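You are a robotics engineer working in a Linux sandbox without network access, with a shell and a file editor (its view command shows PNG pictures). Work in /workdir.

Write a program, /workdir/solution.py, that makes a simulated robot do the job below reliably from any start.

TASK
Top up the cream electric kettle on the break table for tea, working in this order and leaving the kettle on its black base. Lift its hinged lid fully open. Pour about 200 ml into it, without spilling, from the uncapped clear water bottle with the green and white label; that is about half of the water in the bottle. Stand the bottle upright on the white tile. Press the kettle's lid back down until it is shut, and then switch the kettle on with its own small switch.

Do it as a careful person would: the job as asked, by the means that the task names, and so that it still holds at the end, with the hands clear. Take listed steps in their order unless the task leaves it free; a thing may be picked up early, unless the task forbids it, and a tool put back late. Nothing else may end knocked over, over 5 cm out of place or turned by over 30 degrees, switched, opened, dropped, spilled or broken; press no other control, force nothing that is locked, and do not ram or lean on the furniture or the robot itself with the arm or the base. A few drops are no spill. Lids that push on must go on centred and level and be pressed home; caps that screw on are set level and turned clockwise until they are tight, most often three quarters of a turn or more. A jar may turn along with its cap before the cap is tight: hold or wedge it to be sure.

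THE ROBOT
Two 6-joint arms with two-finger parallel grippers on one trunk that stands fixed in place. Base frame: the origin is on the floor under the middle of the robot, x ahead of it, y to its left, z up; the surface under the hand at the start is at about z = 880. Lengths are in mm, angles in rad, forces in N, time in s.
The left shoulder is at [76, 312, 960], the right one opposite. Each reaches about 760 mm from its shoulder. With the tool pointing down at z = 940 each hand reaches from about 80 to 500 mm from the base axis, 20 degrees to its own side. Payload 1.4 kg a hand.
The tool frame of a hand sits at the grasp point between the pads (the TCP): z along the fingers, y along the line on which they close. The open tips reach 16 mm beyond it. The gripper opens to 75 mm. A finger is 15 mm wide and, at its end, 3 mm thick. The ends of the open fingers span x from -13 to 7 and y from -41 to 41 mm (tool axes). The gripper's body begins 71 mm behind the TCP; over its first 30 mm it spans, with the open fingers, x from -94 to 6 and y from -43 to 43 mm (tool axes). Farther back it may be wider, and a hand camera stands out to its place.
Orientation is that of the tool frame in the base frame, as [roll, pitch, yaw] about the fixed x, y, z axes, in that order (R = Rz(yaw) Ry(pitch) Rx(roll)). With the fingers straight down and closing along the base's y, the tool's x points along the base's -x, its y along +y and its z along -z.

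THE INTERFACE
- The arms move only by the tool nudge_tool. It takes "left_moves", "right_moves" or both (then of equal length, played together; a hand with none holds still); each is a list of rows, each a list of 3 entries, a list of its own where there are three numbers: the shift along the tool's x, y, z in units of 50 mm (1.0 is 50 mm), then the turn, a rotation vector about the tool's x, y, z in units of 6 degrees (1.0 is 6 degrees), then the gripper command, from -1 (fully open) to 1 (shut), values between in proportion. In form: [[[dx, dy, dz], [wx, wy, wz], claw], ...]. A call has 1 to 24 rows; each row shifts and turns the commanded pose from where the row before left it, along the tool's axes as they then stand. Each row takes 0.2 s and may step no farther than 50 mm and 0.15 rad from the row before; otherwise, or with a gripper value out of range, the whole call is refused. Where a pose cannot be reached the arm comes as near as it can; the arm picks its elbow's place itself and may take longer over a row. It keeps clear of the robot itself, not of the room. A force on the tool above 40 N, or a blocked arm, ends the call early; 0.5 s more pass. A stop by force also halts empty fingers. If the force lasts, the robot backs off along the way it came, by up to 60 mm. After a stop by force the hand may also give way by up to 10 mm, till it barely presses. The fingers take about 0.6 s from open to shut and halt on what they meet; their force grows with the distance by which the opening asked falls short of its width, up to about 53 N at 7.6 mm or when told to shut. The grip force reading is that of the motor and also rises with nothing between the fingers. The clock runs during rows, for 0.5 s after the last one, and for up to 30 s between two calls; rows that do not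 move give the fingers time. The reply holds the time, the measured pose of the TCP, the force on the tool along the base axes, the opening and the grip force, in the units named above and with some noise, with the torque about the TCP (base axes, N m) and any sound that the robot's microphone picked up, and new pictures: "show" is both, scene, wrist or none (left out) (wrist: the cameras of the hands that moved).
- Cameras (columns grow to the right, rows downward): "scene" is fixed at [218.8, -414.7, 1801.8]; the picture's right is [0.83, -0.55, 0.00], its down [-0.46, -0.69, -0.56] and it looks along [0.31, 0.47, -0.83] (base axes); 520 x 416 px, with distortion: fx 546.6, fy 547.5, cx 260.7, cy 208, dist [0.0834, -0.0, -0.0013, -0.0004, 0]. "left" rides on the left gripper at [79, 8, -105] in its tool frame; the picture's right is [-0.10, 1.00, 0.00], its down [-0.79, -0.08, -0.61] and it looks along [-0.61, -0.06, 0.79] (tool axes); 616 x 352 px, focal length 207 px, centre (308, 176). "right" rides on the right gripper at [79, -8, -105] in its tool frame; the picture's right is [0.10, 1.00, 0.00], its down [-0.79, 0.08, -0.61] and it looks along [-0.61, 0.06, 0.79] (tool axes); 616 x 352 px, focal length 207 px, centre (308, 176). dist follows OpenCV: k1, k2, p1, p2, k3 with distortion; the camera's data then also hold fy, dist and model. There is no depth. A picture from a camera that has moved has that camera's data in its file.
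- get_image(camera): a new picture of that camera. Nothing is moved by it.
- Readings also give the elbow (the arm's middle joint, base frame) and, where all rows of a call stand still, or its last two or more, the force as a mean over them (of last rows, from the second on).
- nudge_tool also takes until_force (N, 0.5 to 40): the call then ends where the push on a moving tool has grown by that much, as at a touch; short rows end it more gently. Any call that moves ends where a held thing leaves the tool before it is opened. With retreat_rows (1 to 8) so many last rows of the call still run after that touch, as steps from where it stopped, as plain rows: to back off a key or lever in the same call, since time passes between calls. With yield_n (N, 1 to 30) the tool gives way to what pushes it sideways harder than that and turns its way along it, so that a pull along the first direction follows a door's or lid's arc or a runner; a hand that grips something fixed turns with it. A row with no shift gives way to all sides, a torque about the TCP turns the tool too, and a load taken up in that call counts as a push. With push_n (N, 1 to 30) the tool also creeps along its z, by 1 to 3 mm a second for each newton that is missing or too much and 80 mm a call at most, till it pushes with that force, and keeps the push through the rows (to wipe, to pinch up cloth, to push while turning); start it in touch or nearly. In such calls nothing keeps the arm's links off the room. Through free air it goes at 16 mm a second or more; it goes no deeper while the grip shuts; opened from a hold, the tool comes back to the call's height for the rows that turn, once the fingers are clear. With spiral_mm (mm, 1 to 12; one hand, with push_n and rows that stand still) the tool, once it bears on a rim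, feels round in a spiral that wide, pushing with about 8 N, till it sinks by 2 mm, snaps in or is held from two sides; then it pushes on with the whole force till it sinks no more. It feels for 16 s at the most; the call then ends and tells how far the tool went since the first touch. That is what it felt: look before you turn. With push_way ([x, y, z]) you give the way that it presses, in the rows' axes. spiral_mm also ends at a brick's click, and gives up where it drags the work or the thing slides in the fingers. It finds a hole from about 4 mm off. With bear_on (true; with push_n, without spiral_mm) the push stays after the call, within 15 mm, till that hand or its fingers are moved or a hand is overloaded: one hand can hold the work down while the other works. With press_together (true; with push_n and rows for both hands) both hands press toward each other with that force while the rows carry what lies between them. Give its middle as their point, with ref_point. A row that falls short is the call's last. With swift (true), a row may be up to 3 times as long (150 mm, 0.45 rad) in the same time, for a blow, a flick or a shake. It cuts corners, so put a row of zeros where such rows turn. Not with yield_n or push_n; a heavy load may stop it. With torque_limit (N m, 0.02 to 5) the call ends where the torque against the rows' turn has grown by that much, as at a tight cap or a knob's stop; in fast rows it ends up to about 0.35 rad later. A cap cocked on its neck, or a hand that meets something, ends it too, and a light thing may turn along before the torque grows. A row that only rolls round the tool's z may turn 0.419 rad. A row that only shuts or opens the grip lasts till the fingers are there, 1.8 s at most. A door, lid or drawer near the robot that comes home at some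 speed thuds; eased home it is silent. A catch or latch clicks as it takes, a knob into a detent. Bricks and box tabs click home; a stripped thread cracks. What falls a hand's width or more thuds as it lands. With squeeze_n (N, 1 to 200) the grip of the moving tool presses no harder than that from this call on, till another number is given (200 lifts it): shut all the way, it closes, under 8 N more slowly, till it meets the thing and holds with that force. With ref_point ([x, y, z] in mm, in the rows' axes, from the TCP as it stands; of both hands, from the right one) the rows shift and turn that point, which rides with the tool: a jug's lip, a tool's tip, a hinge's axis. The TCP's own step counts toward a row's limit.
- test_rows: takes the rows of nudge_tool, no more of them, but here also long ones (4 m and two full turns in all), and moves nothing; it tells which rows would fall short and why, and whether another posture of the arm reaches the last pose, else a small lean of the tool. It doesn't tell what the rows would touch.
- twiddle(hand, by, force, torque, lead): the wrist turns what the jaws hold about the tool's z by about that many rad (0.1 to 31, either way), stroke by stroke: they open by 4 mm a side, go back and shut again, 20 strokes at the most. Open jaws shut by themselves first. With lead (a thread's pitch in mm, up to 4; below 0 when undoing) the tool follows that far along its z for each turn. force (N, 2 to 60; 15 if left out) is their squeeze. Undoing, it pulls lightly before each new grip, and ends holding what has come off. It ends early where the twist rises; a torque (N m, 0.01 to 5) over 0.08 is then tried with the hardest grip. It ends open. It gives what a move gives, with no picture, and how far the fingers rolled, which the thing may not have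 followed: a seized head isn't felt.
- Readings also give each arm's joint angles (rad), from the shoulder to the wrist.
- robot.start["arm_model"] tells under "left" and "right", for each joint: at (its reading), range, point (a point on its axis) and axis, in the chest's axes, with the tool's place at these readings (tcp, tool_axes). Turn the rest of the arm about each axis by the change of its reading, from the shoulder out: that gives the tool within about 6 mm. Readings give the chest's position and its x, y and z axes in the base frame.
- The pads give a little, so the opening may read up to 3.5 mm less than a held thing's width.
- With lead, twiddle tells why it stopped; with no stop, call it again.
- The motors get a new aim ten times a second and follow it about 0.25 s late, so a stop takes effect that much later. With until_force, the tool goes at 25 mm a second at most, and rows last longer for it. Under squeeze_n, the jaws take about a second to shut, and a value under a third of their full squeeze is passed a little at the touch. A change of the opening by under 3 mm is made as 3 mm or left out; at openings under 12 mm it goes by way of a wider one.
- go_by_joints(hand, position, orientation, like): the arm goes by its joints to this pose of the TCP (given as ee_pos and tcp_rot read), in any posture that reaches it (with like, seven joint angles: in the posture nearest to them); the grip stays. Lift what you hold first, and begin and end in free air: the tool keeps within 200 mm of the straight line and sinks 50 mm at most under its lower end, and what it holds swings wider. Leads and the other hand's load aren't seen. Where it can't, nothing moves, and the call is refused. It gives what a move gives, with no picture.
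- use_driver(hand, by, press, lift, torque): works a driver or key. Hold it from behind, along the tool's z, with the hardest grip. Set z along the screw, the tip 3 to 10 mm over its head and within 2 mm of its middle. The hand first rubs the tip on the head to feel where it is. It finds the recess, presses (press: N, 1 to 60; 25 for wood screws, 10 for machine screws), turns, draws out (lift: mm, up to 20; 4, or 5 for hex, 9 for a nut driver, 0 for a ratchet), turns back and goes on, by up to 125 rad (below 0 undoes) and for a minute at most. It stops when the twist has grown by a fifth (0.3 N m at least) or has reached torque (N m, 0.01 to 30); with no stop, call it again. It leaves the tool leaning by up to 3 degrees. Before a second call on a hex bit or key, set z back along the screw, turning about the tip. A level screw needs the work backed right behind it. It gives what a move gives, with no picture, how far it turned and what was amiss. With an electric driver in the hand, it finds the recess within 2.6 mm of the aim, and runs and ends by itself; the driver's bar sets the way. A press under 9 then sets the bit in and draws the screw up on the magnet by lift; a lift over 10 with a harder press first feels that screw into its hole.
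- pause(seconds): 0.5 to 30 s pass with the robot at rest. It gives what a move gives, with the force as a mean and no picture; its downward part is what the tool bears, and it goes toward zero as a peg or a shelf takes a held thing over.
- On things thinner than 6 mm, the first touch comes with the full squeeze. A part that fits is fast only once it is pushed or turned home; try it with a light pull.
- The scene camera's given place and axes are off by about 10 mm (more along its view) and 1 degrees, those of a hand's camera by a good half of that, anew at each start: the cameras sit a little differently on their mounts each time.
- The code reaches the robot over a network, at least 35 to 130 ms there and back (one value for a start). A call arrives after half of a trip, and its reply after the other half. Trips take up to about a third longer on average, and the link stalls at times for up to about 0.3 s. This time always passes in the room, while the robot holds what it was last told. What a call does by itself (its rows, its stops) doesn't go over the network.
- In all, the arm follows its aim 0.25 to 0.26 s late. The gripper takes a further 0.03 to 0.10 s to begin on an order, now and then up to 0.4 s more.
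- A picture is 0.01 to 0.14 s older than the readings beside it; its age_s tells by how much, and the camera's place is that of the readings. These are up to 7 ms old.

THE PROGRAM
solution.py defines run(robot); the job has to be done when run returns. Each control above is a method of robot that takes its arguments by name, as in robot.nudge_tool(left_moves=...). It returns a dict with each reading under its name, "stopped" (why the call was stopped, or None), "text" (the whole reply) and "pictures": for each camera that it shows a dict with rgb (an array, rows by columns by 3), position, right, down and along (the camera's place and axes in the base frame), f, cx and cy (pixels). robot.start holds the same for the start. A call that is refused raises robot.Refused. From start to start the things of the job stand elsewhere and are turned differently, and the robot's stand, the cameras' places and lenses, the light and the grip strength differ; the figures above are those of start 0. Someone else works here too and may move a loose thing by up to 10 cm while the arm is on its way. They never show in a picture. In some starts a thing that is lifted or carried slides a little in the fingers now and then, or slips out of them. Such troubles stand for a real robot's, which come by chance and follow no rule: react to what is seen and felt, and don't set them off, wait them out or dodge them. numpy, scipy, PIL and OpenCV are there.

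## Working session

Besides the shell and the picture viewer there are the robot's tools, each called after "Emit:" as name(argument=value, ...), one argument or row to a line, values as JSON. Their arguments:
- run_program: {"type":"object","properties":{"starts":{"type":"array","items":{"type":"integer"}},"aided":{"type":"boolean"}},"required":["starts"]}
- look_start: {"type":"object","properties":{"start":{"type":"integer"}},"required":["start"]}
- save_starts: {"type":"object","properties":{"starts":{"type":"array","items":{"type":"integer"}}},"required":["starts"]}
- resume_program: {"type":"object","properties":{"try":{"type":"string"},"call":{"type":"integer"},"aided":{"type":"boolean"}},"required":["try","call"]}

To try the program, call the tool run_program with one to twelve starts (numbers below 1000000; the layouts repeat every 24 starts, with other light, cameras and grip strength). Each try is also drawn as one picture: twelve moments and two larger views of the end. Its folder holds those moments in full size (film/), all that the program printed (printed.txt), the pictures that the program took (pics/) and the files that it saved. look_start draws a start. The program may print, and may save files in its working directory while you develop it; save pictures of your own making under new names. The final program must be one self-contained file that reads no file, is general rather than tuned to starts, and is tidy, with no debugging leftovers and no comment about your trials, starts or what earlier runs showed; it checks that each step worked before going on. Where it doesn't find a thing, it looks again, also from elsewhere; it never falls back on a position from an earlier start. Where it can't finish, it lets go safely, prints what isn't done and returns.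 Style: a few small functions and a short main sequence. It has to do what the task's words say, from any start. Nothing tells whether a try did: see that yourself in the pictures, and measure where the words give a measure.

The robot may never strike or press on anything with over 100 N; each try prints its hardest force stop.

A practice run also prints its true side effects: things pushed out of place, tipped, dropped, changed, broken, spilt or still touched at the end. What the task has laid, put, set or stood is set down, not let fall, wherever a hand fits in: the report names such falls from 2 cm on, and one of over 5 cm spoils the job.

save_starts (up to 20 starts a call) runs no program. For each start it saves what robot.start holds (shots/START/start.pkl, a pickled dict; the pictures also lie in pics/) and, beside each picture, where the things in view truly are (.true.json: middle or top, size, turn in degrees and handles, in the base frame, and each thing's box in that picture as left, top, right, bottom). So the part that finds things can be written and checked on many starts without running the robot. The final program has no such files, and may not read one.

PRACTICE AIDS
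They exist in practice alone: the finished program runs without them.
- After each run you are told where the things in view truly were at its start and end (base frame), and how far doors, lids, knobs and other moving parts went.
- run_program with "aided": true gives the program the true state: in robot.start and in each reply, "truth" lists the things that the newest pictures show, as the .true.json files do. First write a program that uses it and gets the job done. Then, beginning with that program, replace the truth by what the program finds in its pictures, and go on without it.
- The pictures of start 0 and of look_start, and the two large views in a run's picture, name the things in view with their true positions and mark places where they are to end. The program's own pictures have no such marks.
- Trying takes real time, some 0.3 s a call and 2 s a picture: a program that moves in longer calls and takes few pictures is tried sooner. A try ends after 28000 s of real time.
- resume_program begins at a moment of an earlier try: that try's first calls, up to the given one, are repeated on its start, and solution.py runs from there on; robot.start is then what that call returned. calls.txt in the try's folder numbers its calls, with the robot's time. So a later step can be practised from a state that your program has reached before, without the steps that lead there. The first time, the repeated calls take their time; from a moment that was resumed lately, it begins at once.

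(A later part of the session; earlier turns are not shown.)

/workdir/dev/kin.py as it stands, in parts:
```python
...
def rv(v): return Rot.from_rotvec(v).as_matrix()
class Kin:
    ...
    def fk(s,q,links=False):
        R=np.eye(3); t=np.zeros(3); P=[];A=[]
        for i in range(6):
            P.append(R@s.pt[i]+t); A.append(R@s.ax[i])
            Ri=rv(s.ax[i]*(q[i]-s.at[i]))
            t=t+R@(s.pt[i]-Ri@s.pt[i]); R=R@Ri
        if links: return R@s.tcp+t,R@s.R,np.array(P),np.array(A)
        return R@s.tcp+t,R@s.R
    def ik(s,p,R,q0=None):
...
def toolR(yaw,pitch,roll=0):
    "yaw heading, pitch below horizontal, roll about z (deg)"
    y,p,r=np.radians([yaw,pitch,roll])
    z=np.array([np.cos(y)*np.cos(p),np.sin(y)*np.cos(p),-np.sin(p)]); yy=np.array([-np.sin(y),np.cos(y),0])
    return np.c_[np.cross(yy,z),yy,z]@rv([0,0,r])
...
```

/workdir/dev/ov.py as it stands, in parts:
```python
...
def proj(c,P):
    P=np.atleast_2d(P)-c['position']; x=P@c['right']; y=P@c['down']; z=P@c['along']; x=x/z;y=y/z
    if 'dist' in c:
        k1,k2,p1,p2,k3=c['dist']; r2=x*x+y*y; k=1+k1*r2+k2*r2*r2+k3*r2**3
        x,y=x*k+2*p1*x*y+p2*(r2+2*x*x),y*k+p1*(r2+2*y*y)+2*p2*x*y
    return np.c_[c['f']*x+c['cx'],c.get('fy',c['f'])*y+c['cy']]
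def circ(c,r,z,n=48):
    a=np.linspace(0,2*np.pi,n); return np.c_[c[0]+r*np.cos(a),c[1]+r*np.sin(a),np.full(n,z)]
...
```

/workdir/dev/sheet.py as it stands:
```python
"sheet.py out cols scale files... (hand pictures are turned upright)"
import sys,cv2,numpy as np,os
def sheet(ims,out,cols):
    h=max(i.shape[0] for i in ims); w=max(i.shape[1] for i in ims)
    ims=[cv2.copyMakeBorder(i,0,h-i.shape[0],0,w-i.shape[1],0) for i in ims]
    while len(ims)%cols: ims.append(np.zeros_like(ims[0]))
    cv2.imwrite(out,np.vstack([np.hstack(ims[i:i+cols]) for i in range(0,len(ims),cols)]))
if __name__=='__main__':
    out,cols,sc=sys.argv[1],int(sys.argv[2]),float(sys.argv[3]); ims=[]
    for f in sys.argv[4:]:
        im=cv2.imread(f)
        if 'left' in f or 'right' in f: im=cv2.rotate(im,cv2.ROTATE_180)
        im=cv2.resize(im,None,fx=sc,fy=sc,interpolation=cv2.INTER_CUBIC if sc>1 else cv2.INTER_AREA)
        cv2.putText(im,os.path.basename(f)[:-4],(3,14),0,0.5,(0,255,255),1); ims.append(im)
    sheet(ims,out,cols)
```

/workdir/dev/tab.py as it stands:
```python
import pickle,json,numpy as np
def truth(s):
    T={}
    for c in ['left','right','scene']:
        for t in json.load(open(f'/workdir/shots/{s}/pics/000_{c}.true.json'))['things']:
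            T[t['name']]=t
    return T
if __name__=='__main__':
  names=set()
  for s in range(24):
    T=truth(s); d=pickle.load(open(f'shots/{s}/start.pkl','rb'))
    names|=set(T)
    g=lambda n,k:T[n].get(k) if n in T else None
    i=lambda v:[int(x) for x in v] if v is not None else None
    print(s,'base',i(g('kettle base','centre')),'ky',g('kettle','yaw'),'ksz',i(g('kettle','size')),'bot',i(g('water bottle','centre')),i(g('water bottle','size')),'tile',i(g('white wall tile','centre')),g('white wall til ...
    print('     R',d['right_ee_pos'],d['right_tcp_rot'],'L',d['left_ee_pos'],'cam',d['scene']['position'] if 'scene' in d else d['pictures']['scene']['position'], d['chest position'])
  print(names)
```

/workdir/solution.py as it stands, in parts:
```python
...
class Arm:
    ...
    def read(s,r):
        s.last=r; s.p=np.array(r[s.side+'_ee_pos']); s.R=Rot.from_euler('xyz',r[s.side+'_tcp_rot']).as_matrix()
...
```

```bash
cd /workdir; cat > dev/ba.py <<'E'
import sys,pickle,cv2,numpy as np,time,itertools
sys.path.insert(0,'/workdir/dev')
from kin import *
np.set_printoptions(precision=2,suppress=True,linewidth=170)
def finger_mask(side):
    m=np.full((352,616),255,np.uint8)
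    P=np.array([[245,150],[258,150],[256,290],[362,290],[360,160],[374,160],[482,280],[430,352],[170,352],[122,295]])
    if side=='left': P[:,0]=616-P[:,0]
    cv2.fillPoly(m,[P],0); return cv2.erode(m,np.ones((9,9)))
def feats(c,side):
    g=cv2.cvtColor(c['rgb'],cv2.COLOR_RGB2GRAY)
    k,d=cv2.SIFT_create(contrastThreshold=0.015,enable_precise_upscale=True).detectAndCompute(g,finger_mask(side))
    d=np.sqrt(d/d.sum(1,keepdims=True))
    u=np.array([p.pt for p in k]); return (u+0.5-[c['cx'],c['cy']])/c['f'],d
def camRT(c): return np.array([c['right'],c['down'],c['along']]).T,np.array(c['position'])
def tracks(C,F):
    par={}
    def find(a):
        while par.setdefault(a,a)!=a: a=par[a]
        return a
    for i,j in itertools.combinations(range(len(C)),2):
        S=F[i][1]@F[j][1].T; b=S.argmax(1); s2=np.partition(S,-2,1)[:,-2:]
        ok=(np.sqrt(2-2*s2[:,1].clip(0,1))<0.75*np.sqrt(2-2*s2[:,0].clip(0,1)))&(S.argmax(0)[b]==np.arange(len(b)))
        a=np.nonzero(ok)[0]; b=b[a]
        if len(a)<15: continue
        E,m=cv2.findEssentialMat(F[i][0][a],F[j][0][b],np.eye(3),cv2.USAC_MAGSAC,0.999,1.0/207)
        if E is None or m.sum()<12: continue
        for x,y in zip(a[m[:,0]>0],b[m[:,0]>0]): par[find((i,x))]=find((j,y))
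    G={}
    for a in list(par): G.setdefault(find(a),[]).append(a)
    return [g for g in G.values() if len(g)>=3 and len({i for i,_ in g})==len(g)]
def triang(poses,vi,pi,uv,n):
    A=np.zeros((n,3,3)); b=np.zeros((n,3))
    Rs=np.array([p[0] for p in poses]); ts=np.array([p[1] for p in poses])
    d=np.einsum('nij,nj->ni',Rs[vi],np.c_[uv,np.ones(len(uv))]); d/=np.linalg.norm(d,axis=1)[:,None]
    M=np.eye(3)-d[:,:,None]*d[:,None,:]; np.add.at(A,pi,M); np.add.at(b,pi,np.einsum('nij,nj->ni',M,ts[vi]))
    return np.linalg.solve(A+1e-9*np.eye(3),b[...,None])[...,0]
def solve(posef,sig,vi,pi,uv,n,x0=None,X=None,its=25,extra=None):
    x=np.zeros(len(sig)) if x0 is None else x0.copy()
    if X is None: X=triang(posef(x),vi,pi,uv,n)
    for it in range(its):
        P=posef(x); Rs=np.array([p[0] for p in P]); ts=np.array([p[1] for p in P])
        D=np.zeros((len(P),6,len(x)))
        for k in range(len(x)):
            y=x.copy(); y[k]+=1e-3*sig[k]; Q=posef(y)
            R2=np.array([p[0] for p in Q]); t2=np.array([p[1] for p in Q]); W=np.einsum('nji,njk->nik',Rs,R2)
            D[:,:3,k]=np.einsum('nji,nj->ni',Rs,t2-ts); D[:,3:,k]=np.c_[W[:,2,1]-W[:,1,2],W[:,0,2]-W[:,2,0],W[:,1,0]-W[:,0,1]]/2
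            D[:,:,k]/=1e-3*sig[k]
        Y=np.einsum('nji,nj->ni',Rs[vi],X[pi]-ts[vi]); z=np.maximum(Y[:,2:],30); r=(Y[:,:2]/z-uv)*207
        Jy=np.zeros((len(r),2,3)); Jy[:,0,0]=Jy[:,1,1]=207/z[:,0]; Jy[:,:,2]=-207*Y[:,:2]/z**2
        JX=Jy@Rs[vi].transpose(0,2,1); Jc=np.concatenate([-Jy,np.cross(Jy,Y[:,None,:])],2)@D[vi]
        c=max(0.7,8*0.7**it); e=np.linalg.norm(r,axis=1); w=1/(1+(e/c)**2)/0.4**2*(Y[:,2]>60)
        U=np.einsum('n,nai,naj->ij',w,Jc,Jc,optimize=True)+np.diag(1/sig**2); g=np.einsum('n,nai,na->i',w,Jc,r)+x/sig**2
        V=np.zeros((n,3,3)); np.add.at(V,pi,w[:,None,None]*(JX.transpose(0,2,1)@JX)); V+=1e-5*np.eye(3)
        W=np.zeros((n,3,len(x))); np.add.at(W,pi,w[:,None,None]*(JX.transpose(0,2,1)@Jc))
        h=np.zeros((n,3)); np.add.at(h,pi,w[:,None]*np.einsum('nai,na->ni',JX,r))
        Vi=np.linalg.inv(V); VW=Vi@W; S=U-np.einsum('nai,naj->ij',W,VW,optimize=True)
        dx=-np.linalg.solve(S,g-np.einsum('nai,na->i',VW,h)); x+=dx; X=X-np.einsum('nab,nb->na',Vi,h)-VW@dx
    return x,X,e,np.sqrt(np.diag(np.linalg.inv(S)))
if __name__=='__main__':
  for run in sys.argv[1:]:
    L=pickle.load(open(run+'/log.pkl','rb')); k=Kin(L[0],'right'); V=[e for e in L if e['tag']=='v']; C=[e['pictures']['right'] for e in V]
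    F=[feats(c,'right') for c in C]; T=tracks(C,F); print(run,[len(f[0]) for f in F],len(T))
    vi=np.array([i for g in T for i,_ in g]); pi=np.array([n for n,g in enumerate(T) for _ in g]); uv=np.array([F[i][0][a] for g in T for i,a in g])
    Q=[np.array(e['right_joint angles'])[J] for e in V]; LK=[k.fk(q,True) for q in Q]; CT=[camRT(c) for c in C]
    def posef(x):
        out=[]
        for i,((R,t),(p,Rt,P,A)) in enumerate(zip(CT,LK)):
            w=x[:6]@A; d=(x[:6,None]*np.cross(A,t-P)).sum(0)+Rt@x[6:9]; w=w+Rt@x[9:12]
            if len(x)>12: d=d+x[12+6*i:15+6*i]; w=w+x[15+6*i:18+6*i]
            out.append((rv(w)@R,t+d))
        return out
    d=np.pi/180; sig=np.r_[[0.3*d,1*d,2*d,2*d,2*d,2*d],[4]*3,[.5*d]*3]
    x,X,e,sd=solve(posef,sig,vi,pi,uv,len(T)); u=np.r_[[d]*6,1,1,1,[d]*3]
    print('rigid',x/u,'sd',sd/u,'med',np.median(e),(e<1).mean())
    x2,X,e,sd=solve(posef,np.r_[sig,np.tile([1.5]*3+[.5*d]*3,len(V))],vi,pi,uv,len(T),np.r_[x,np.zeros(6*len(V))],X,14)
    print('free',x2[:12]/u,'sd',sd[:12]/u,'med',np.median(e),(e<1).mean()); res=x2[12:].reshape(-1,6)/[1,1,1,d,d,d]; print(res.std(0))
    pickle.dump((posef(x2),X,vi,pi,uv,e),open(run+'/ba.pkl','wb'))
    if run==sys.argv[1]: print(np.c_[res,np.degrees(np.diff([Q[0]]+Q,axis=0))])
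E
time python3 dev/ba.py runs/004_start4 runs/004_start11 runs/004_start16
```

```text
runs/004_start4 [816, 719, 774, 701, 692, 706, 843, 999, 870, 694, 759, 687, 772, 842, 848, 928, 973, 748, 774, 693, 552, 810] 586
rigid [ 0.07  0.92 -0.46  1.92  0.05  1.2  -5.06  3.97 -0.63  0.05 -0.04 -0.01] sd [0.27 0.04 0.08 0.07 0.01 0.47 0.19 1.02 0.15 0.01 0.02 0.47] med 0.5854665583042609 0.6658468025298665
free [-0.    0.35 -0.94  2.5   0.09  1.17 -6.09  3.51  0.3   0.01 -0.   -0.03] sd [0.28 0.3  0.52 0.44 0.25 0.52 0.7  1.23 1.49 0.15 0.16 0.47] med 0.37789565167979106 0.7456078706957133
[0.47 0.59 0.56 0.12 0.1  0.13]
[[  0.11  -0.32   0.08   0.14  -0.02  -0.14   0.     0.     0.     0.     0.     0.  ]
 [  0.32   0.26   0.5    0.18   0.11  -0.11   1.66  -8.88  12.66  -2.23   6.02  13.18]
 [  0.67  -1.21   0.46   0.11   0.14  -0.02  14.84  -9.4   15.01  -9.4   11.86   7.33]
 [  0.16   0.13   0.17  -0.01  -0.02  -0.07   5.61   2.18  -1.89  -3.61  -2.46   3.38]
 [ -0.46   0.08   0.05  -0.05   0.01   0.2   -9.91   0.69   4.41  -7.68 -11.     9.8 ]
 [  0.51  -0.22   0.31  -0.06   0.02  -0.01   6.3    3.55 -17.82   7.28  11.97   2.41]
 [ -0.44   0.38  -0.33  -0.01  -0.09   0.06  -8.59  -4.13   4.41  -2.29 -14.27 -38.9 ]
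 [  0.46  -0.41   0.36   0.03  -0.04  -0.05  19.65   8.02  -7.62  15.53  20.68  14.21]
 [ -0.15   0.32  -0.2   -0.13  -0.11   0.13  -0.69  16.67 -23.32  -0.63  -0.69  -1.43]
 [ -0.43   1.05  -0.3   -0.04   0.08   0.02 -20.91  -2.29  13.41 -17.3  -13.92 -13.69]
 [  0.21   0.5   -0.73  -0.     0.02   0.16  -6.88   3.67  -7.96  10.71 -13.52  17.42]
 [  0.22   0.43  -0.63   0.09  -0.12  -0.09 -18.79   0.52  -6.65  10.08 -16.44 -12.61]
 [ -0.79  -0.38  -0.55   0.08  -0.11  -0.31   5.21 -25.38  17.82  -8.71   3.09  -2.69]
 [ -0.18  -0.27  -0.19   0.04  -0.18  -0.21   1.49  -4.41  23.61   3.04  -3.84  -3.78]
 [  0.28   0.33   0.54   0.17   0.05  -0.1   11.52  -6.82  10.89  -6.13  23.89  30.37]
 [ -0.41  -1.14   0.65   0.04  -0.03   0.02   3.15  -1.89   2.64  -7.39 -11.06 -70.19]
 [ -0.42  -0.54   1.4    0.08   0.1   -0.05  22.52  30.31 -24.52  11.29  21.26  33.69]
 [  0.35  -0.83  -0.81   0.03  -0.11   0.11  10.83 -27.67  28.3  -37.59  11.75 -72.59]
 [ -0.72   0.46   0.64  -0.26  -0.28  -0.03  -5.73  -4.7   -4.18   0.29 -24.41 -15.18]
 [ -0.68   0.91  -0.59  -0.02  -0.14  -0.23 -26.3   -7.51   7.68  -9.17 -22.12  -7.62]
 [  0.66   0.58  -0.68  -0.3   -0.04   0.09  -1.2   29.79  -4.47 -27.73  19.82   3.72]
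 [  0.73  -0.11  -0.14   0.04  -0.02  -0.04 -14.38  26.7  -72.31  77.12 -13.01  65.89]]
runs/004_start11 [673, 648, 711, 666, 660, 667, 769, 917, 743, 712, 629, 598, 819, 782, 751, 861, 885, 719, 679, 606, 569, 771] 550
rigid [ 0.19  0.49  0.49 -1.1  -1.31 -2.4  -1.37  1.23  0.28 -0.02 -0.45 -0.21] sd [0.28 0.05 0.09 0.08 0.01 0.47 0.18 1.02 0.18 0.01 0.02 0.47] med 0.6477368960677946 0.6245834875971862
free [ 0.    0.3  -0.01 -0.5  -1.28 -2.42 -2.74  1.62  0.08 -0.03 -0.41 -0.2 ] sd [0.28 0.31 0.52 0.44 0.26 0.52 0.71 1.24 1.51 0.15 0.16 0.47] med 0.4241229822060554 0.7271380970011107
[0.57 0.51 0.8  0.07 0.1  0.12]
runs/004_start16 [694, 707, 761, 712, 655, 639, 773, 781, 689, 752, 704, 613, 790, 891, 884, 841, 885, 687, 698, 622, 514, 715] 440
rigid [-0.23  1.78  0.92 -2.94  0.35 -3.35  1.77 -0.84  1.28  0.25 -0.12 -0.07] sd [0.27 0.05 0.09 0.08 0.02 0.47 0.2  1.02 0.21 0.02 0.02 0.47] med 0.6094508507630775 0.6428906616611919
free [ 0.01  0.85  0.55 -1.99  0.31 -3.39 -1.52 -0.34  1.22  0.28 -0.03 -0.2 ] sd [0.29 0.32 0.54 0.45 0.26 0.52 0.75 1.25 1.53 0.15 0.16 0.47] med 0.41009222147427715 0.7175035194744251
[0.6  0.62 0.69 0.08 0.13 0.11]
real	0m17.353s
user	0m31.601s
sys	0m0.246s
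```

```bash
cd /workdir; cat > dev/ov2.py <<'E'
import pickle,sys,cv2,numpy as np
sys.path.insert(0,'/workdir/dev')
from sheet import sheet
from ov import proj,circ
from tab import truth
ims=[]
for run,s in [('runs/004_start4',4),('runs/004_start11',11),('runs/004_start16',16)]:
  L=pickle.load(open(run+'/log.pkl','rb')); V=[e for e in L if e['tag']=='v']; poses=pickle.load(open(run+'/ba.pkl','rb'))[0]; T=truth(s)
  K=T['kettle base']['centre'];B=T['water bottle']['centre']
  for i in [2,11,20]:
    c=dict(V[i]['pictures']['right']); R,t=poses[i]; c.update(position=t,right=R[:,0],down=R[:,1],along=R[:,2])
    u=proj(c,[K[0]-50,K[1],1000])[0]; S=3 if i<20 else 2.2; M=np.array([[-S,0,260+S*u[0]],[0,-S,240+S*u[1]]])
    im=cv2.warpAffine(c['rgb'][:,:,::-1],M+[[0,0,-.5*S],[0,0,-.5*S]],(520,480),flags=cv2.INTER_CUBIC)
    for P in [circ(K,89.5,880),circ(K,60,1092),circ((K[0],K[1]+13),10,1118),circ(B,32,880),circ(B,14,1093)]:
        cv2.polylines(im,[(proj(c,P)@M[:,:2].T+M[:,2]).round().astype(np.int32)],True,(0,0,255),1)
    ims.append(im)
sheet(ims,'/workdir/v/a.png',3)
E
python3 dev/ov2.py
```

```text
(no output)
```

View /workdir/v/a.png

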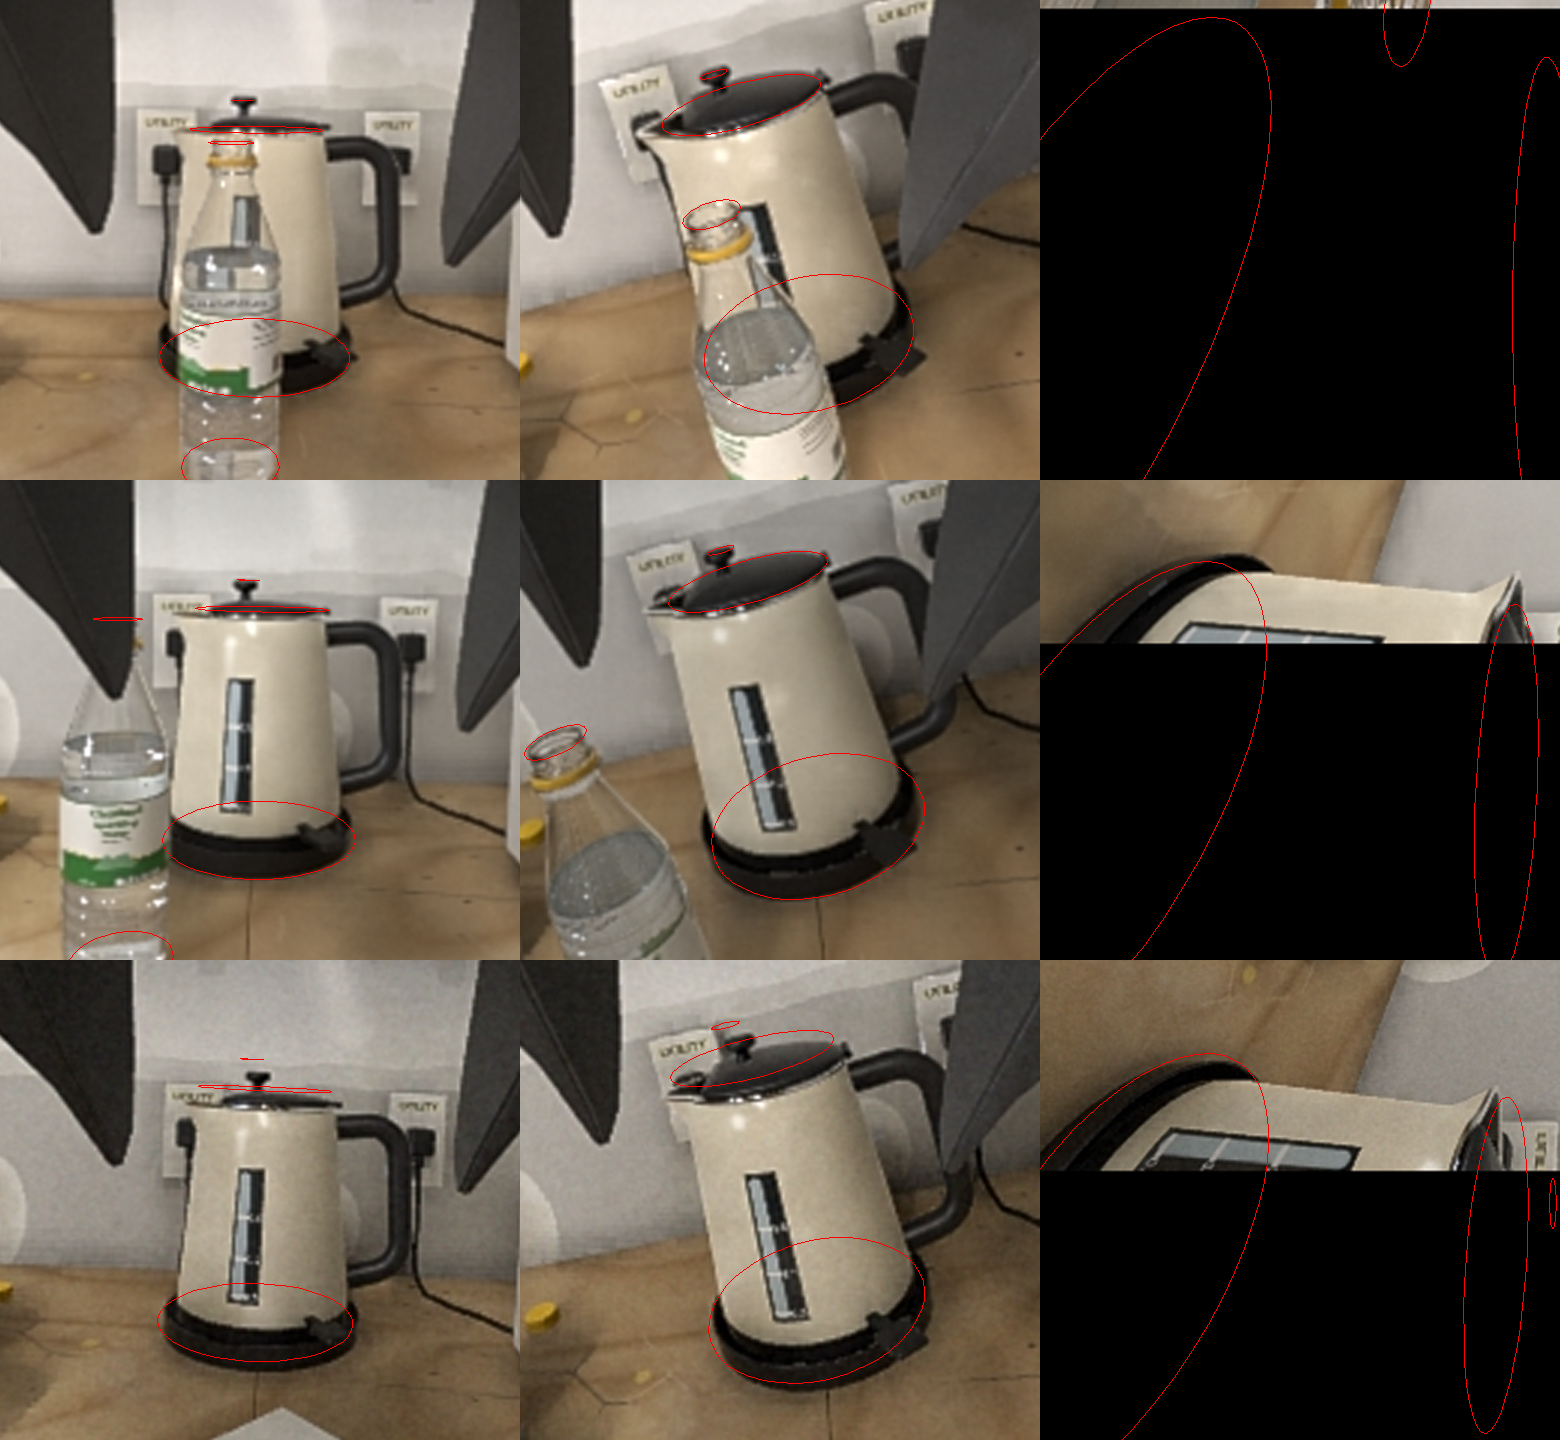

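```bash
cd /workdir; cat > dev/lag.py <<'E'
import sys,pickle,re; sys.path.insert(0,'/workdir/dev')
from kin import *
np.set_printoptions(precision=2,suppress=True,linewidth=170)
for run in ['runs/004_start4','runs/004_start16']:
    L=pickle.load(open(run+'/log.pkl','rb')); k=Kin(L[0],'right'); V=[e for e in L if e['tag']=='v']
    seq=eval(re.search(r'for v in (.*):',open(run+'/solution.py').read()).group(1)); prev=None; E=[]
    for e,v in zip(V,seq):
        q=np.array(e['right_joint angles'])[J]; p,R=k.fk(q); qc,_=k.ik(np.array(v[:3]),toolR(*v[3:]),q)
        c=e['pictures']['right']; Rr=Rot.from_euler('xyz',e['right_tcp_rot']).as_matrix()
        E.append(np.r_[p-e['right_ee_pos'],Rr.T@(c['position']-e['right_ee_pos'])])
        if prev is not None and run.endswith('4'):
            mid=(np.array(prev[:3])+v[:3])/2; mid[2]=max(mid[2],1170); R0=toolR(*prev[3:]); Rm=R0@rv(Rot.from_matrix(R0.T@toolR(*v[3:])).as_rotvec()/2)
            qb,_=k.ik(np.array(v[:3])*.8+.2*mid,toolR(*v[3:])@rv(Rot.from_matrix(toolR(*v[3:]).T@Rm).as_rotvec()*.2),q)
            print(np.degrees(qc-qb),np.degrees(qc-q))
        prev=v
    print(np.mean(E,0),np.std(E,0))
E
python3 dev/lag.py
```

```text
[ 0.23 -1.86  4.03 -1.95  0.63  1.41] [ 0.43 -0.54  0.68 -0.24  0.5   0.43]
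[ 1.61 -1.88  4.98 -3.32  1.35  0.77] [ 0.43 -0.54  0.74 -0.49  0.56  0.08]
[ 0.47 -0.98  3.83 -3.23 -0.35  0.28] [ 0.02 -0.26  0.32 -0.18 -0.4   0.06]
[-0.96 -1.01  4.6  -3.81 -1.1   1.09] [-0.58 -0.56  0.54 -0.6  -0.69  0.17]
[ 0.68 -0.26  0.45 -0.87  1.33  0.13] [ 0.06 -0.22  0.11 -0.36  0.31  0.24]
[-0.8  -0.26  0.35  0.11 -1.37 -3.75] [-0.28 -0.27  0.31 -0.25 -0.37 -0.25]
[1.79 0.82 0.05 1.35 1.68 1.88] [0.3  0.08 0.17 0.43 0.28 0.32]
[-0.08  1.95 -3.    0.27 -0.1  -0.15] [-0.04  0.53 -0.88  0.32 -0.01 -0.08]
[-1.89  0.34  0.66 -1.36 -1.31 -1.09] [ 0.32  0.44 -0.21 -0.54  0.02 -0.1 ]
[-0.78 -0.33  1.   -0.13 -1.47  1.59] [-0.06 -0.33 -0.04  0.05 -0.11  0.06]
[-1.91  0.12  0.03  0.58 -1.54 -1.44] [ 0.11  0.46 -0.2   0.34 -0.06 -0.1 ]
[ 0.74 -2.23  1.08 -0.56  0.51 -0.22] [-0.05 -0.21  0.57 -0.73  0.01 -0.11]
[ 0.3  -0.57  3.67 -0.86 -0.27 -0.29] [ 0.49 -0.26  0.85 -0.84  0.28  0.35]
[ 1.34 -1.97  6.24 -3.76  2.54  3.31] [ 0.47 -0.16  0.53 -0.3   0.39  0.54]
[ 0.05 -1.97  6.1  -4.04 -1.58 -7.09] [-0.17 -0.34  0.74 -0.77 -0.35 -0.78]
[ 1.22  2.13  2.67 -2.7   1.17  3.03] [ 0.35  0.25  0.79 -0.48  0.84  0.4 ]
[-0.38 -4.16  6.51 -6.9  -2.   -8.76] [-0.31 -0.2   0.44 -0.54 -0.41 -0.56]
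[-0.92 -0.15 -0.74  0.33 -2.86 -1.32] [-0.45 -0.07 -0.91  0.38 -0.7  -0.25]
[-2.85 -0.37  0.73 -1.1  -2.5  -0.51] [-0.15  0.03  0.21 -0.59 -0.29 -0.16]
[-0.13  3.5  -1.68 -2.04  2.04  0.37] [ 0.03  0.79 -0.82 -0.67  0.48  0.15]
[ -2.54   5.29 -10.9    8.55  -3.68   5.1 ] [-0.11  1.21 -1.93  1.19 -0.09  0.36]
[  -0.1    -0.05   -0.15   79.     -7.07 -104.61] [0.25 0.23 0.34 0.38 0.41 0.25]
[  -0.08   -0.07    0.12   79.65   -7.33 -105.48] [0.15 0.26 0.2  0.64 0.28 0.2 ]
```

```bash
cd /workdir; python3 - <<'E'
s=open('dev/kin.py').read().split("if __name__")[0]
s+='''
import cv2,time
np.set_printoptions(precision=1,suppress=True,linewidth=170)
LOG=[]
def keep(r,tag):
    r=dict(r); r['tag']=tag; LOG.append(r); pickle.dump(LOG,open('log.pkl','wb'))
def dbg(*a): print(*a,file=open('dbg.txt','a'))
class Arm:
    def __init__(s,robot,side,off=np.zeros(6)):
        s.robot=robot; s.side=side; s.k=Kin(robot.start,side) if 'arm_model' in robot.start else None; s.off=np.radians(off); s.read(robot.start); s.cp,s.cR=s.rp.copy(),s.rR.copy(); s.grip=-1; s.bias=np.zeros(6)
    def read(s,r):
        s.last=r; s.rp=np.array(r[s.side+'_ee_pos']); s.rR=Rot.from_euler('xyz',r[s.side+'_tcp_rot']).as_matrix()
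        s.q=s.k.ik(s.rp,s.rR,np.array(r[s.side+'_joint angles'])[J])[0]; s.p,s.R=s.k.fk(s.q+s.off)
    def rows(s,poses,step,turn):
        rows=[]; q=s.q
        for p,R in poses:
            q,e=s.k.ik(np.array(p,float),R,q)
            if e>1: dbg('UNREACH',p,e)
            s.goal=q-s.off; p,R=s.k.fk(q-s.off+s.bias)
            w=Rot.from_matrix(s.cR.T@R).as_rotvec(); d=p-s.cp
            n=max(1,int(np.ceil(max(np.linalg.norm(d)/step,np.linalg.norm(w)/turn))))
            for i in range(n):
                rows.append([(s.cR.T@d/n/50).tolist(),(np.degrees(w)/n/6).tolist(),s.grip]); s.cR=s.cR@rv(w/n)
            s.cp=p
        return rows
    def go(s,poses,step=30,turn=0.12,show='none',tag='',hold=1,fine=0,**kw):
        rows=s.rows(poses,step,turn)+[[[0,0,0],[0,0,0],s.grip]]*hold
        for i in range(0,len(rows),24):
            r=s.robot.nudge_tool(**{s.side+'_moves':rows[i:i+24]},show=show if i+24>=len(rows) and not fine else 'none',**kw); s.read(r)
            if r['stopped']: dbg('STOP',r['stopped']); s.cp,s.cR=s.rp.copy(),s.rR.copy(); break
        p,R=poses[-1]
        dbg(tag,s.side,'t',r['t'],'p',s.p,'err',s.p-p,'rot',np.degrees(Rot.from_matrix(s.R@R.T).as_rotvec()),'F',r[s.side+'_ft_force'],'open',r[s.side+'_opening'],r[s.side+'_gripper_force'],[l for l in r['text'].split('\\n') if 'sound' in l or 'hear' in l])
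        if fine:
            s.bias=s.bias+0.8*(s.goal-s.q); r=s.go(poses[-1:],show=show,tag=tag,fine=fine-1); s.bias=np.zeros(6); return r
        keep(r,tag)
        return r
    def stay(s,n=3,grip=None,show='none',tag='',**kw):
        if grip is not None: s.grip=grip
        r=s.robot.nudge_tool(**{s.side+'_moves':[[[0,0,0],[0,0,0],s.grip]]*n},show=show,**kw); s.read(r); keep(r,tag)
        dbg(tag,'stay t',r['t'],'p',s.p,'F',r[s.side+'_ft_force'],'open',r[s.side+'_opening'],r[s.side+'_gripper_force'],r['stopped'])
        return r
def thing(r,n): return next((t for t in r['truth'] if t['name']==n),{})
'''
open('dev/base1.py','w').write(s)
E
cat dev/base1.py > solution.py; cat >> solution.py <<'E'
def run(robot):
    keep(robot.start,'start')
    A=Arm(robot,'right',[0,0.3,0,-0.5,-1.28,-2.42]); L=Arm(robot,'left')
    def snap(tag):
        r=robot.get_image(camera='left'); keep(r,tag+'_L'); dbg('   lid',thing(r,'kettle lid').get('now'),'kettle',thing(r,'kettle').get('centre'),'bottle',thing(r,'water bottle'))
    L.go([([237,463,1150],toolR(43,60)),([400,200,1170],toolR(-25,45)),([560,90,1130],toolR(-45,35))],tag='obs')
    K=np.array([720,-152,880.]); knob=K+[0,13,236]; piv=K+[0,-62,215]
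    R=toolR(12,5); A.go([([430,-260,1150],toolR(10,40)),(knob-150*R[:,2]+[0,0,10],R)],show='both',tag='k150')
    A.grip=-0.2
    for d in [80,40,0]: A.go([(knob-d*R[:,2],R)],step=15,show='both',tag=f'k{d}',fine=2); snap('k')
    A.stay(6,1,'both','kgrip',squeeze_n=20)
    for a in [5,10,20,40,60,75,82,85]:
        Q=rv([np.radians(a),0,0]); P=(piv+Q@(knob-piv),Q@R); r=A.go([P],step=8,turn=0.08,show='both' if a in(10,40,85) else 'scene',tag=f'lid{a}'); dbg('   lid',thing(r,'kettle lid').get('now'),thing(r,'kettle').get('centre'))
    A.stay(4,0,'both','krel'); snap('rel')
    A.go([(P[0]-100*P[1][:,2],P[1])],show='both',tag='back'); snap('back')
    B=np.array([524,-68,880.]); G=B+[0,0,105]; R=toolR(27,15); h=toolR(27,0)[:,2]
    A.grip=-1
    A.go([(G-130*h+[0,0,150],toolR(27,30)),(G-130*h,R)],show='both',tag='b130',fine=1)
    for d in [60,0]: A.go([(G-d*h,R)],step=15,show='both',tag=f'b{d}',fine=2)
    A.stay(6,1,'both','bgrip',squeeze_n=200); snap('bgrip')
    A.go([(G+[0,0,30],R)],step=10,show='both',tag='lift'); snap('lift')
    def pour(t,yaw=14):
        Q=rv(np.radians(t)*toolR(yaw,0)[:,2]); a=Q[:,2]; side=toolR(yaw,0)[:,1]
        m=K+side*np.interp(t,[0,55,70],[130,25,20])+[0,0,np.interp(t,[0,45,65,85,95],[330,315,290,268,262])]
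        return m-108*a,Q@toolR(yaw,15)
    A.go([(G+[0,0,200],R),pour(0)],show='both',tag='p0'); snap('p')
    last=0
    for t in [30,50,60,65,70,74,78,81,84]:
        A.go([pour(x) for x in np.linspace(last,t,2+(t-last)//5)[1:]],turn=0.05,hold=5,show='both',tag=f'p{t}'); snap(f'p{t}'); last=t
    A.stay(15,None,'both','wait'); snap('wait')
    A.go([pour(x) for x in range(80,-1,-5)],turn=0.1,show='both',tag='pend'); snap('pend')
    T=np.array([366,-132,888.]); R=toolR(29,15)
    A.go([(T+[0,0,300],R),(T+[0,0,125],R)],show='both',tag='t20',fine=1)
    A.go([(T+[0,0,100],R)],step=5,show='both',tag='t0'); A.stay(4,-1,'both','trel')
    A.go([(T+[0,0,105]-90*toolR(29,0)[:,2],R)],step=15,show='both',tag='tback'); snap('tback')
E
```

```text
(no output)
```

Emit:
run_program(
  starts=[11],
  aided=true,
)

```text
start 11: the program ran to its end; ended at 103 s after 70 calls; force stops 0; side effects: none; picture: runs/005_start11/film.png
truly, at the start (base frame, mm): kettle lid middle [721.0, -155.0, 1095.0], turned to -0.0 degrees (shut 0.0, open 82.0); water bottle middle [524.0, -68.0, 986.0], turned -76.0 degrees; kettle middle [720.0, -183.0, 994.0], turned -90.0 degrees; white wall tile middle [366.0, -132.0, 884.0], turned 63.0 degrees; kettle switch middle [623.0, -208.0, 918.0], turned to 0.0 degrees (shut 0.0, open 14.0); teaspoon middle [450.0, 470.0, 887.0], turned -170.0 degrees; enamel mug middle [440.0, 320.0, 920.0], turned -120.0 degrees; microwave door middle [328.0, -544.0, 1021.0], turned to 0.0 degrees (shut 0.0, open 100.0); kettle base middle [720.0, -152.0, 891.0], turned -90.0 degrees; microwave cord middle [785.0, -380.0, 909.0]; enamel mug middle [440.0, 180.0, 920.0], turned -180.0 degrees; microwave plug middle [878.0, -330.0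, 1050.0], turned -90.0 degrees; ham sandwich middle [600.0, 530.0, 898.0]; dish towel middle [613.0, 397.0, 881.0], its own corners [[543.0, 501.0, 881.0], [537.0, 304.0, 881.0], [675.0, 296.0, 881.0], [682.0, 493.0, 881.0]], 100% lying open; kettle cord middle [849.0, -94.0, 919.0]; paper cup middle [620.0, 100.0, 936.0], turned -180.0 degrees
truly, at the end (base frame, mm): kettle lid middle [722.0, -205.0, 1152.0], turned to 81.8 degrees (shut 0.0, open 82.0); water bottle middle [365.0, -133.0, 994.0], turned -75.0 degrees; kettle middle [721.0, -184.0, 994.0], turned -91.0 degrees; white wall tile middle [366.0, -132.0, 884.0], turned 63.0 degrees; kettle switch middle [624.0, -207.0, 918.0], turned to 0.0 degrees (shut 0.0, open 14.0); paper cup middle [620.0, 100.0, 936.0], turned -180.0 degrees; enamel mug middle [440.0, 180.0, 920.0], turned -180.0 degrees; radio tuning knob middle [741.0, 301.0, 936.0], turned to 0.0 degrees (shut 0.0, open 270.0); enamel mug middle [440.0, 320.0, 920.0], turned -120.0 degrees; kettle plug middle [878.0, -60.0, 1050.0], turned -90.0 degrees; radio volume knob middle [741.0, 348.0, 936.0], turned to 0.0 degrees (shut 0.0, open 270.0); microwave door middle [328.0, -544.0, 1021.0], turned to 0.0 degrees (shut 0.0, open 100.0); kettle base middle [720.0, -152.0, 891.0], turned -90.0 degrees; dish towel middle [613.0, 397.0, 881.0], its own corners [[543.0, 501.0, 881.0], [537.0, 304.0, 881.0], [675.0, 296.0, 881.0], [682.0, 493.0, 881.0]], 100% lying open; kettle cord middle [849.0, -94.0, 919.0]; radio middle [792.0, 400.0, 976.0], turned -90.0 degrees
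truly, parts that move: kettle lid turns from 0 (shut) to 82 (open) degrees: -0 at the start, -0 to 82 on the way, 81.8 at the end; kettle switch turns from 0 (shut) to 14 (open) degrees: 0 at the start, 0 to 0 on the way, 0 at the end; microwave door turns from 0 (shut) to 100 (open) degrees: 0 at the start, 0 to 0 on the way, 0 at the end; radio tuning knob turns from 0 (shut) to 270 (open) degrees: 0 at the start, 0 to 0 on the way, 0 at the end; radio volume knob turns from 0 (shut) to 270 (open) degrees: 0 at the start, 0 to 0 on the way, 0 at the end
```

```bash
cd /workdir/runs/005_start11; grep -v "^k[0-9]* right\|^b[0-9]* right" dbg.txt | sed -e "s/'name': 'water bottle', //; s/'size.*'tilt'/tilt/" | cut -c1-170 | grep -v "lid None" | head -90; python3 -c "
import pickle
L=pickle.load(open('log.pkl','rb'))
print([(i,e['tag']) for i,e in enumerate(L)])
print({k for e in L for k in e})"
```

```text
obs left t 6.7 p [ 561.7   92.9 1132.9] err [1.7 2.9 2.9] rot [-0.2 -0.8  0.7] F [-7.8, 1.7, -5.6] open 75.0 0.1 []
   lid -0.0 kettle [720.0, -183.0, 994.0] bottle {'centre': [524.0, -68.0, 986.0], tilt: 0, 'foot_top_z': [880.0, 1093.0]}
   lid -0.0 kettle [720.0, -183.0, 994.0] bottle {'centre': [524.0, -68.0, 986.0], tilt: 0, 'foot_top_z': [880.0, 1093.0]}
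   lid -0.0 kettle [720.0, -183.0, 994.0] bottle {'centre': [524.0, -68.0, 986.0], tilt: 0, 'foot_top_z': [880.0, 1093.0]}
kgrip stay t 23.7 p [ 718.9 -137.8 1113.3] F [-5.7, -2.0, 0.5] open 23.1 17.0 None
lid5 right t 25.1 p [ 719.7 -139.2 1117.9] err [-0.3  2.  -4.6] rot [-1.6  0.5 -0.1] F [-2.0, 0.9, -0.3] open 23.1 16.1 []
   lid 3.2 [720.0, -183.0, 994.0]
lid10 right t 26.3 p [ 719.3 -141.6 1124.7] err [-0.7  2.2 -4. ] rot [-1.1  0.7 -0.1] F [4.4, 1.8, 2.3] open 23.1 16.5 []
   lid 8.7 [720.0, -183.0, 994.0]
lid20 right t 27.7 p [ 719.9 -148.2 1136.2] err [-0.1  2.5 -4.2] rot [-1.   1.1  0.2] F [4.5, 1.6, 2.3] open 23.1 16.4 []
   lid 18.7 [720.0, -183.0, 994.0]
lid40 right t 29.5 p [ 720.2 -167.3 1155.2] err [ 0.2  2.7 -4.1] rot [-0.4  0.7  0.7] F [3.6, 1.3, 1.9] open 23.1 16.6 []
   lid 39.0 [720.0, -183.0, 994.0]
lid60 right t 31.3 p [ 720.3 -190.5 1166.5] err [ 0.3  4.2 -3.9] rot [-0.7  0.3  1. ] F [3.4, 1.0, 1.7] open 23.1 16.8 []
   lid 58.6 [720.0, -183.0, 994.0]
lid75 right t 32.9 p [ 719.9 -210.3 1169.4] err [-0.1  4.6 -3.5] rot [-0.6  0.5  0.8] F [3.2, 0.4, 0.9] open 23.1 16.3 []
   lid 73.4 [720.0, -183.0, 994.0]
lid82 right t 34.1 p [ 719.9 -220.  1168.8] err [-0.1  4.3 -3.4] rot [-0.6  0.7  0.7] F [5.8, 1.2, 3.0] open 23.1 16.6 []
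   lid 80.5 [720.0, -183.0, 994.0]
lid85 right t 35.1 p [ 719.9 -222.4 1168.4] err [-0.1  6.  -3.1] rot [-1.3  0.9  0.9] F [2.9, 1.2, 1.7] open 23.1 16.5 []
   lid 82.0 [720.0, -183.0, 994.0]
krel stay t 36.7 p [ 719.9 -224.  1169.5] F [-0.1, 0.5, 0.4] open 37.1 0.0 None
   lid 81.8 kettle [720.0, -183.0, 994.0] bottle {'centre': [524.0, -68.0, 986.0], tilt: 0, 'foot_top_z': [880.0, 1093.0]}
back right t 38.5 p [ 628.8 -236.3 1144.4] err [ 6.2  2.5 -7.3] rot [-0.4  0.7 -0.3] F [7.9, 1.5, -1.1] open 37.1 0.0 []
   lid 82.0 kettle [720.0, -183.0, 994.0] bottle {'centre': [524.0, -68.0, 986.0], tilt: 0, 'foot_top_z': [880.0, 1093.0]}
bgrip stay t 53.8 p [523.8 -66.6 985.1] F [-2.8, -1.5, -0.1] open 57.0 53.5 None
   lid 82.0 kettle [720.0, -183.0, 994.0] bottle {'centre': [525.0, -69.0, 987.0], tilt: 0, 'foot_top_z': [880.0, 1093.0]}
lift right t 55.5 p [520.7 -70.3 987.5] err [ -3.3  -2.3 -27.5] rot [-1.7  3.3  0. ] F [2.0, 2.0, -4.0] open 57.0 53.3 []
   lid 82.0 kettle [720.0, -183.0, 994.0] bottle {'centre': [521.0, -71.0, 988.0], tilt: 3, 'foot_top_z': [879.0, 1096.0]}
p0 right t 58.9 p [ 679.5  -27.1 1057.9] err [ -9.1  -1.3 -44.1] rot [-3.3  6.5  0.7] F [-3.7, -1.5, -4.7] open 57.0 53.1 []
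   lid 82.0 kettle [720.0, -183.0, 994.0] bottle {'centre': [681.0, -28.0, 1056.0], tilt: 7, 'foot_top_z': [946.0, 1167.0]}
p30 right t 63.5 p [ 683.3  -26.4 1044.1] err [ -6.    2.7 -62.4] rot [-4.4  8.2  0.5] F [9.5, 4.7, -1.5] open 57.0 53.6 []
   lid 81.9 kettle [720.0, -183.0, 994.0] bottle {'centre': [684.0, -27.0, 1041.0], tilt: 29, 'foot_top_z': [927.0, 1156.0]}
p50 right t 67.2 p [ 680.4  -19.1 1075.6] err [-11.2  19.1 -43.7] rot [-3.4  5.2  3.1] F [7.3, 6.8, -0.7] open 57.0 53.1 []
   lid 81.9 kettle [721.0, -183.0, 994.0] bottle {'centre': [680.0, -18.0, 1074.0], tilt: 49, 'foot_top_z': [973.0, 1176.0]}
p60 right t 70.1 p [ 682.6  -18.6 1091.5] err [ -9.1  20.  -30.7] rot [-3.3  3.5  2.9] F [6.1, 5.5, 1.1] open 56.8 53.2 []
   lid 81.9 kettle [721.0, -184.0, 994.0] bottle {'centre': [682.0, -17.0, 1091.0], tilt: 58, 'foot_top_z': [1000.0, 1181.0]}
p65 right t 72.2 p [ 683.6  -19.1 1100. ] err [ -7.5  16.9 -24.4] rot [-3.   2.6  2.7] F [6.3, 5.8, 1.3] open 56.8 53.4 []
   lid 81.9 kettle [721.0, -184.0, 994.0] bottle {'centre': [684.0, -18.0, 1099.0], tilt: 63, 'foot_top_z': [1016.0, 1183.0]}
p70 right t 74.3 p [ 685.3  -20.2 1108. ] err [ -5.4  13.9 -19.6] rot [-2.9  1.8  2. ] F [4.8, 4.5, 1.3] open 56.8 53.2 []
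   lid 81.8 kettle [721.0, -184.0, 994.0] bottle {'centre': [685.0, -19.0, 1108.0], tilt: 68, 'foot_top_z': [1031.0, 1184.0]}
p74 right t 76.4 p [ 686.4  -21.1 1113.9] err [ -3.7  10.7 -16.4] rot [-3.1  0.8  1.5] F [3.8, 3.2, 0.8] open 56.8 53.1 []
   lid 81.8 kettle [721.0, -184.0, 994.0] bottle {'centre': [687.0, -21.0, 1114.0], tilt: 71, 'foot_top_z': [1043.0, 1185.0]}
p78 right t 78.5 p [ 687.3  -22.6 1120.3] err [ -2.3   7.5 -13. ] rot [-3.   0.4  1. ] F [2.9, 2.3, 1.6] open 56.8 53.6 []
   lid 81.8 kettle [721.0, -184.0, 994.0] bottle {'centre': [688.0, -22.0, 1120.0], tilt: 75, 'foot_top_z': [1056.0, 1185.0]}
p81 right t 80.6 p [ 688.5  -24.  1124.5] err [ -0.9   5.1 -11. ] rot [-3.2  0.   0.5] F [6.5, 2.9, 1.6] open 56.8 53.4 []
   lid 81.8 kettle [721.0, -184.0, 994.0] bottle {'centre': [689.0, -24.0, 1125.0], tilt: 78, 'foot_top_z': [1065.0, 1185.0]}
p84 right t 82.7 p [ 689.5  -25.9 1130.1] err [ 0.3  2.4 -7.7] rot [-2.6 -0.   0.2] F [5.8, 2.5, 2.6] open 56.8 53.5 []
   lid 81.8 kettle [721.0, -184.0, 994.0] bottle {'centre': [691.0, -26.0, 1131.0], tilt: 82, 'foot_top_z': [1077.0, 1185.0]}
wait stay t 86.4 p [ 689.5  -25.9 1130.1] F [4.5, 2.4, 2.6] open 56.8 53.6 None
   lid 81.8 kettle [721.0, -184.0, 994.0] bottle {'centre': [691.0, -26.0, 1131.0], tilt: 82, 'foot_top_z': [1077.0, 1185.0]}
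pend right t 90.8 p [ 683.   -29.4 1065. ] err [ -5.5  -3.6 -37. ] rot [-2.2  5.7  0.2] F [-13.7, -6.2, -8.8] open 56.8 53.1 []
   lid 81.8 kettle [721.0, -184.0, 994.0] bottle {'centre': [685.0, -33.0, 1064.0], tilt: 6, 'foot_top_z': [954.0, 1175.0]}
t20 right t 95.4 p [ 356.5 -135.1  996.2] err [ -9.5  -3.1 -16.8] rot [-1.9  4.1  0.3] F [-1.2, -0.3, -0.3] open 56.8 53.4 []
t20 right t 96.3 p [ 363.2 -134.7 1000.5] err [ -2.8  -2.7 -12.5] rot [-1.1  2.3 -0.4] F [-4.2, -0.6, -1.7] open 56.8 53.5 []
t0 right t 98.8 p [ 365.1 -132.1  993.6] err [-0.9 -0.1  5.6] rot [-0.1 -0.3  0.1] F [-2.1, 0.1, 3.7] open 56.8 52.9 []
trel stay t 100.4 p [ 365.2 -131.7  991.8] F [-1.2, 0.2, 1.4] open 74.9 0.1 None
tback right t 102.6 p [ 289.4 -174.2  998.8] err [2.1 1.5 5.8] rot [ 0.2 -0.7  0.2] F [2.4, -1.0, 1.7] open 74.9 0.0 []
   lid 81.8 kettle [721.0, -184.0, 994.0] bottle {'centre': [365.0, -133.0, 994.0], tilt: 0, 'foot_top_z': [888.0, 1101.0]}
[(0, 'start'), (1, 'obs'), (2, 'k150'), (3, 'k80'), (4, 'k_L'), (5, 'k40'), (6, 'k_L'), (7, 'k0'), (8, 'k_L'), (9, 'kgrip'), (10, 'lid5'), (11, 'lid10'), (12, 'lid20'), (13, 'lid40'), (14, 'lid60'), (15, 'lid75'), (16, 'lid82'), (17, 'lid85'), (18, 'krel'), (19, 'rel_L'), (20, 'back'), (21, 'back_L'), (22, 'b130'), (23, 'b60'), (24, 'b0'), (25, 'bgrip'), (26, 'bgrip_L'), (27, 'lift'), (28, 'lift_L'), (29, 'p0'), (30, 'p_L'), (31, 'p30'), (32, 'p30_L'), (33, 'p50'), (34, 'p50_L'), (35, 'p60'), (36, 'p60_L'), (37, 'p65'), (38, 'p65_L'), (39, 'p70'), (40, 'p70_L'), (41, 'p74'), (42, 'p74_L'), (43, 'p78'), (44, 'p78_L'), (45, 'p81'), (46, 'p81_L'), (47, 'p84'), (48, 'p84_L'), (49, 'wait'), (50, 'wait_L'), (51, 'pend'), (52, 'pend_L'), (53, 't20'), (54, 't0'), (55, 'trel'), (56, 'tback'), (57, 'tback_L')]
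{'right_gripper_force', 'left_moment', 'left_ee_pos', 'tag', 'taken', "left joints allow a turn about the tool's z of", 'stopped', 'left_ft_force', 'truth', 'left_gripper_force', 'right_joint angles', 'right_tcp_rot', 'chest axes', 'head pan, tilt', 't', 'right_moment', 'arm_model', 'left_joint angles', 'chest position', 'left_tcp_rot', 'right_elbow', 'left_opening', "right joints allow a turn about the tool's z of", 'pictures', 'text', 'right_ee_pos', 'left_mean force', 'right_opening', 'right_mean force', 'right_ft_force', 'left_elbow'}
```

```bash
cd /workdir; cat > dev/tags.py <<'E'
"tags.py run out cols scale tag[:cam[:x0,y0,x1,y1]]..."
import sys,pickle,cv2,numpy as np
sys.path.insert(0,'/workdir/dev')
from sheet import sheet
L=pickle.load(open(sys.argv[1]+'/log.pkl','rb')); sc=float(sys.argv[4]); ims=[]
for a in sys.argv[5:]:
    t=a.split(':'); e=L[int(t[0])] if t[0].isdigit() else [e for e in L if e['tag']==t[0]][-1]
    cam=t[1] if len(t)>1 and t[1] else [c for c in e['pictures'] if c!='scene'][0]
    im=e['pictures'][cam]['rgb'][:,:,::-1]
    if cam!='scene': im=cv2.rotate(im,cv2.ROTATE_180)
    if len(t)>2: x0,y0,x1,y1=map(int,t[2].split(',')); im=im[y0:y1,x0:x1]
    im=cv2.resize(im,None,fx=sc,fy=sc,interpolation=cv2.INTER_CUBIC if sc>1 else cv2.INTER_AREA); cv2.putText(im,t[0]+' '+e['tag'],(3,14),0,0.5,(0,255,255),1); ims.append(im)
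sheet(ims,sys.argv[2],int(sys.argv[3]))
E
python3 dev/tags.py runs/005_start11 v/a.png 2 1.25 k80 k0 8 lid85 back b130 b60 bgrip; python3 dev/tags.py runs/005_start11 v/b.png 2 1.25 p0 p_L p65 p65_L p81 p81_L pend t20
```

```text
(no output)
```

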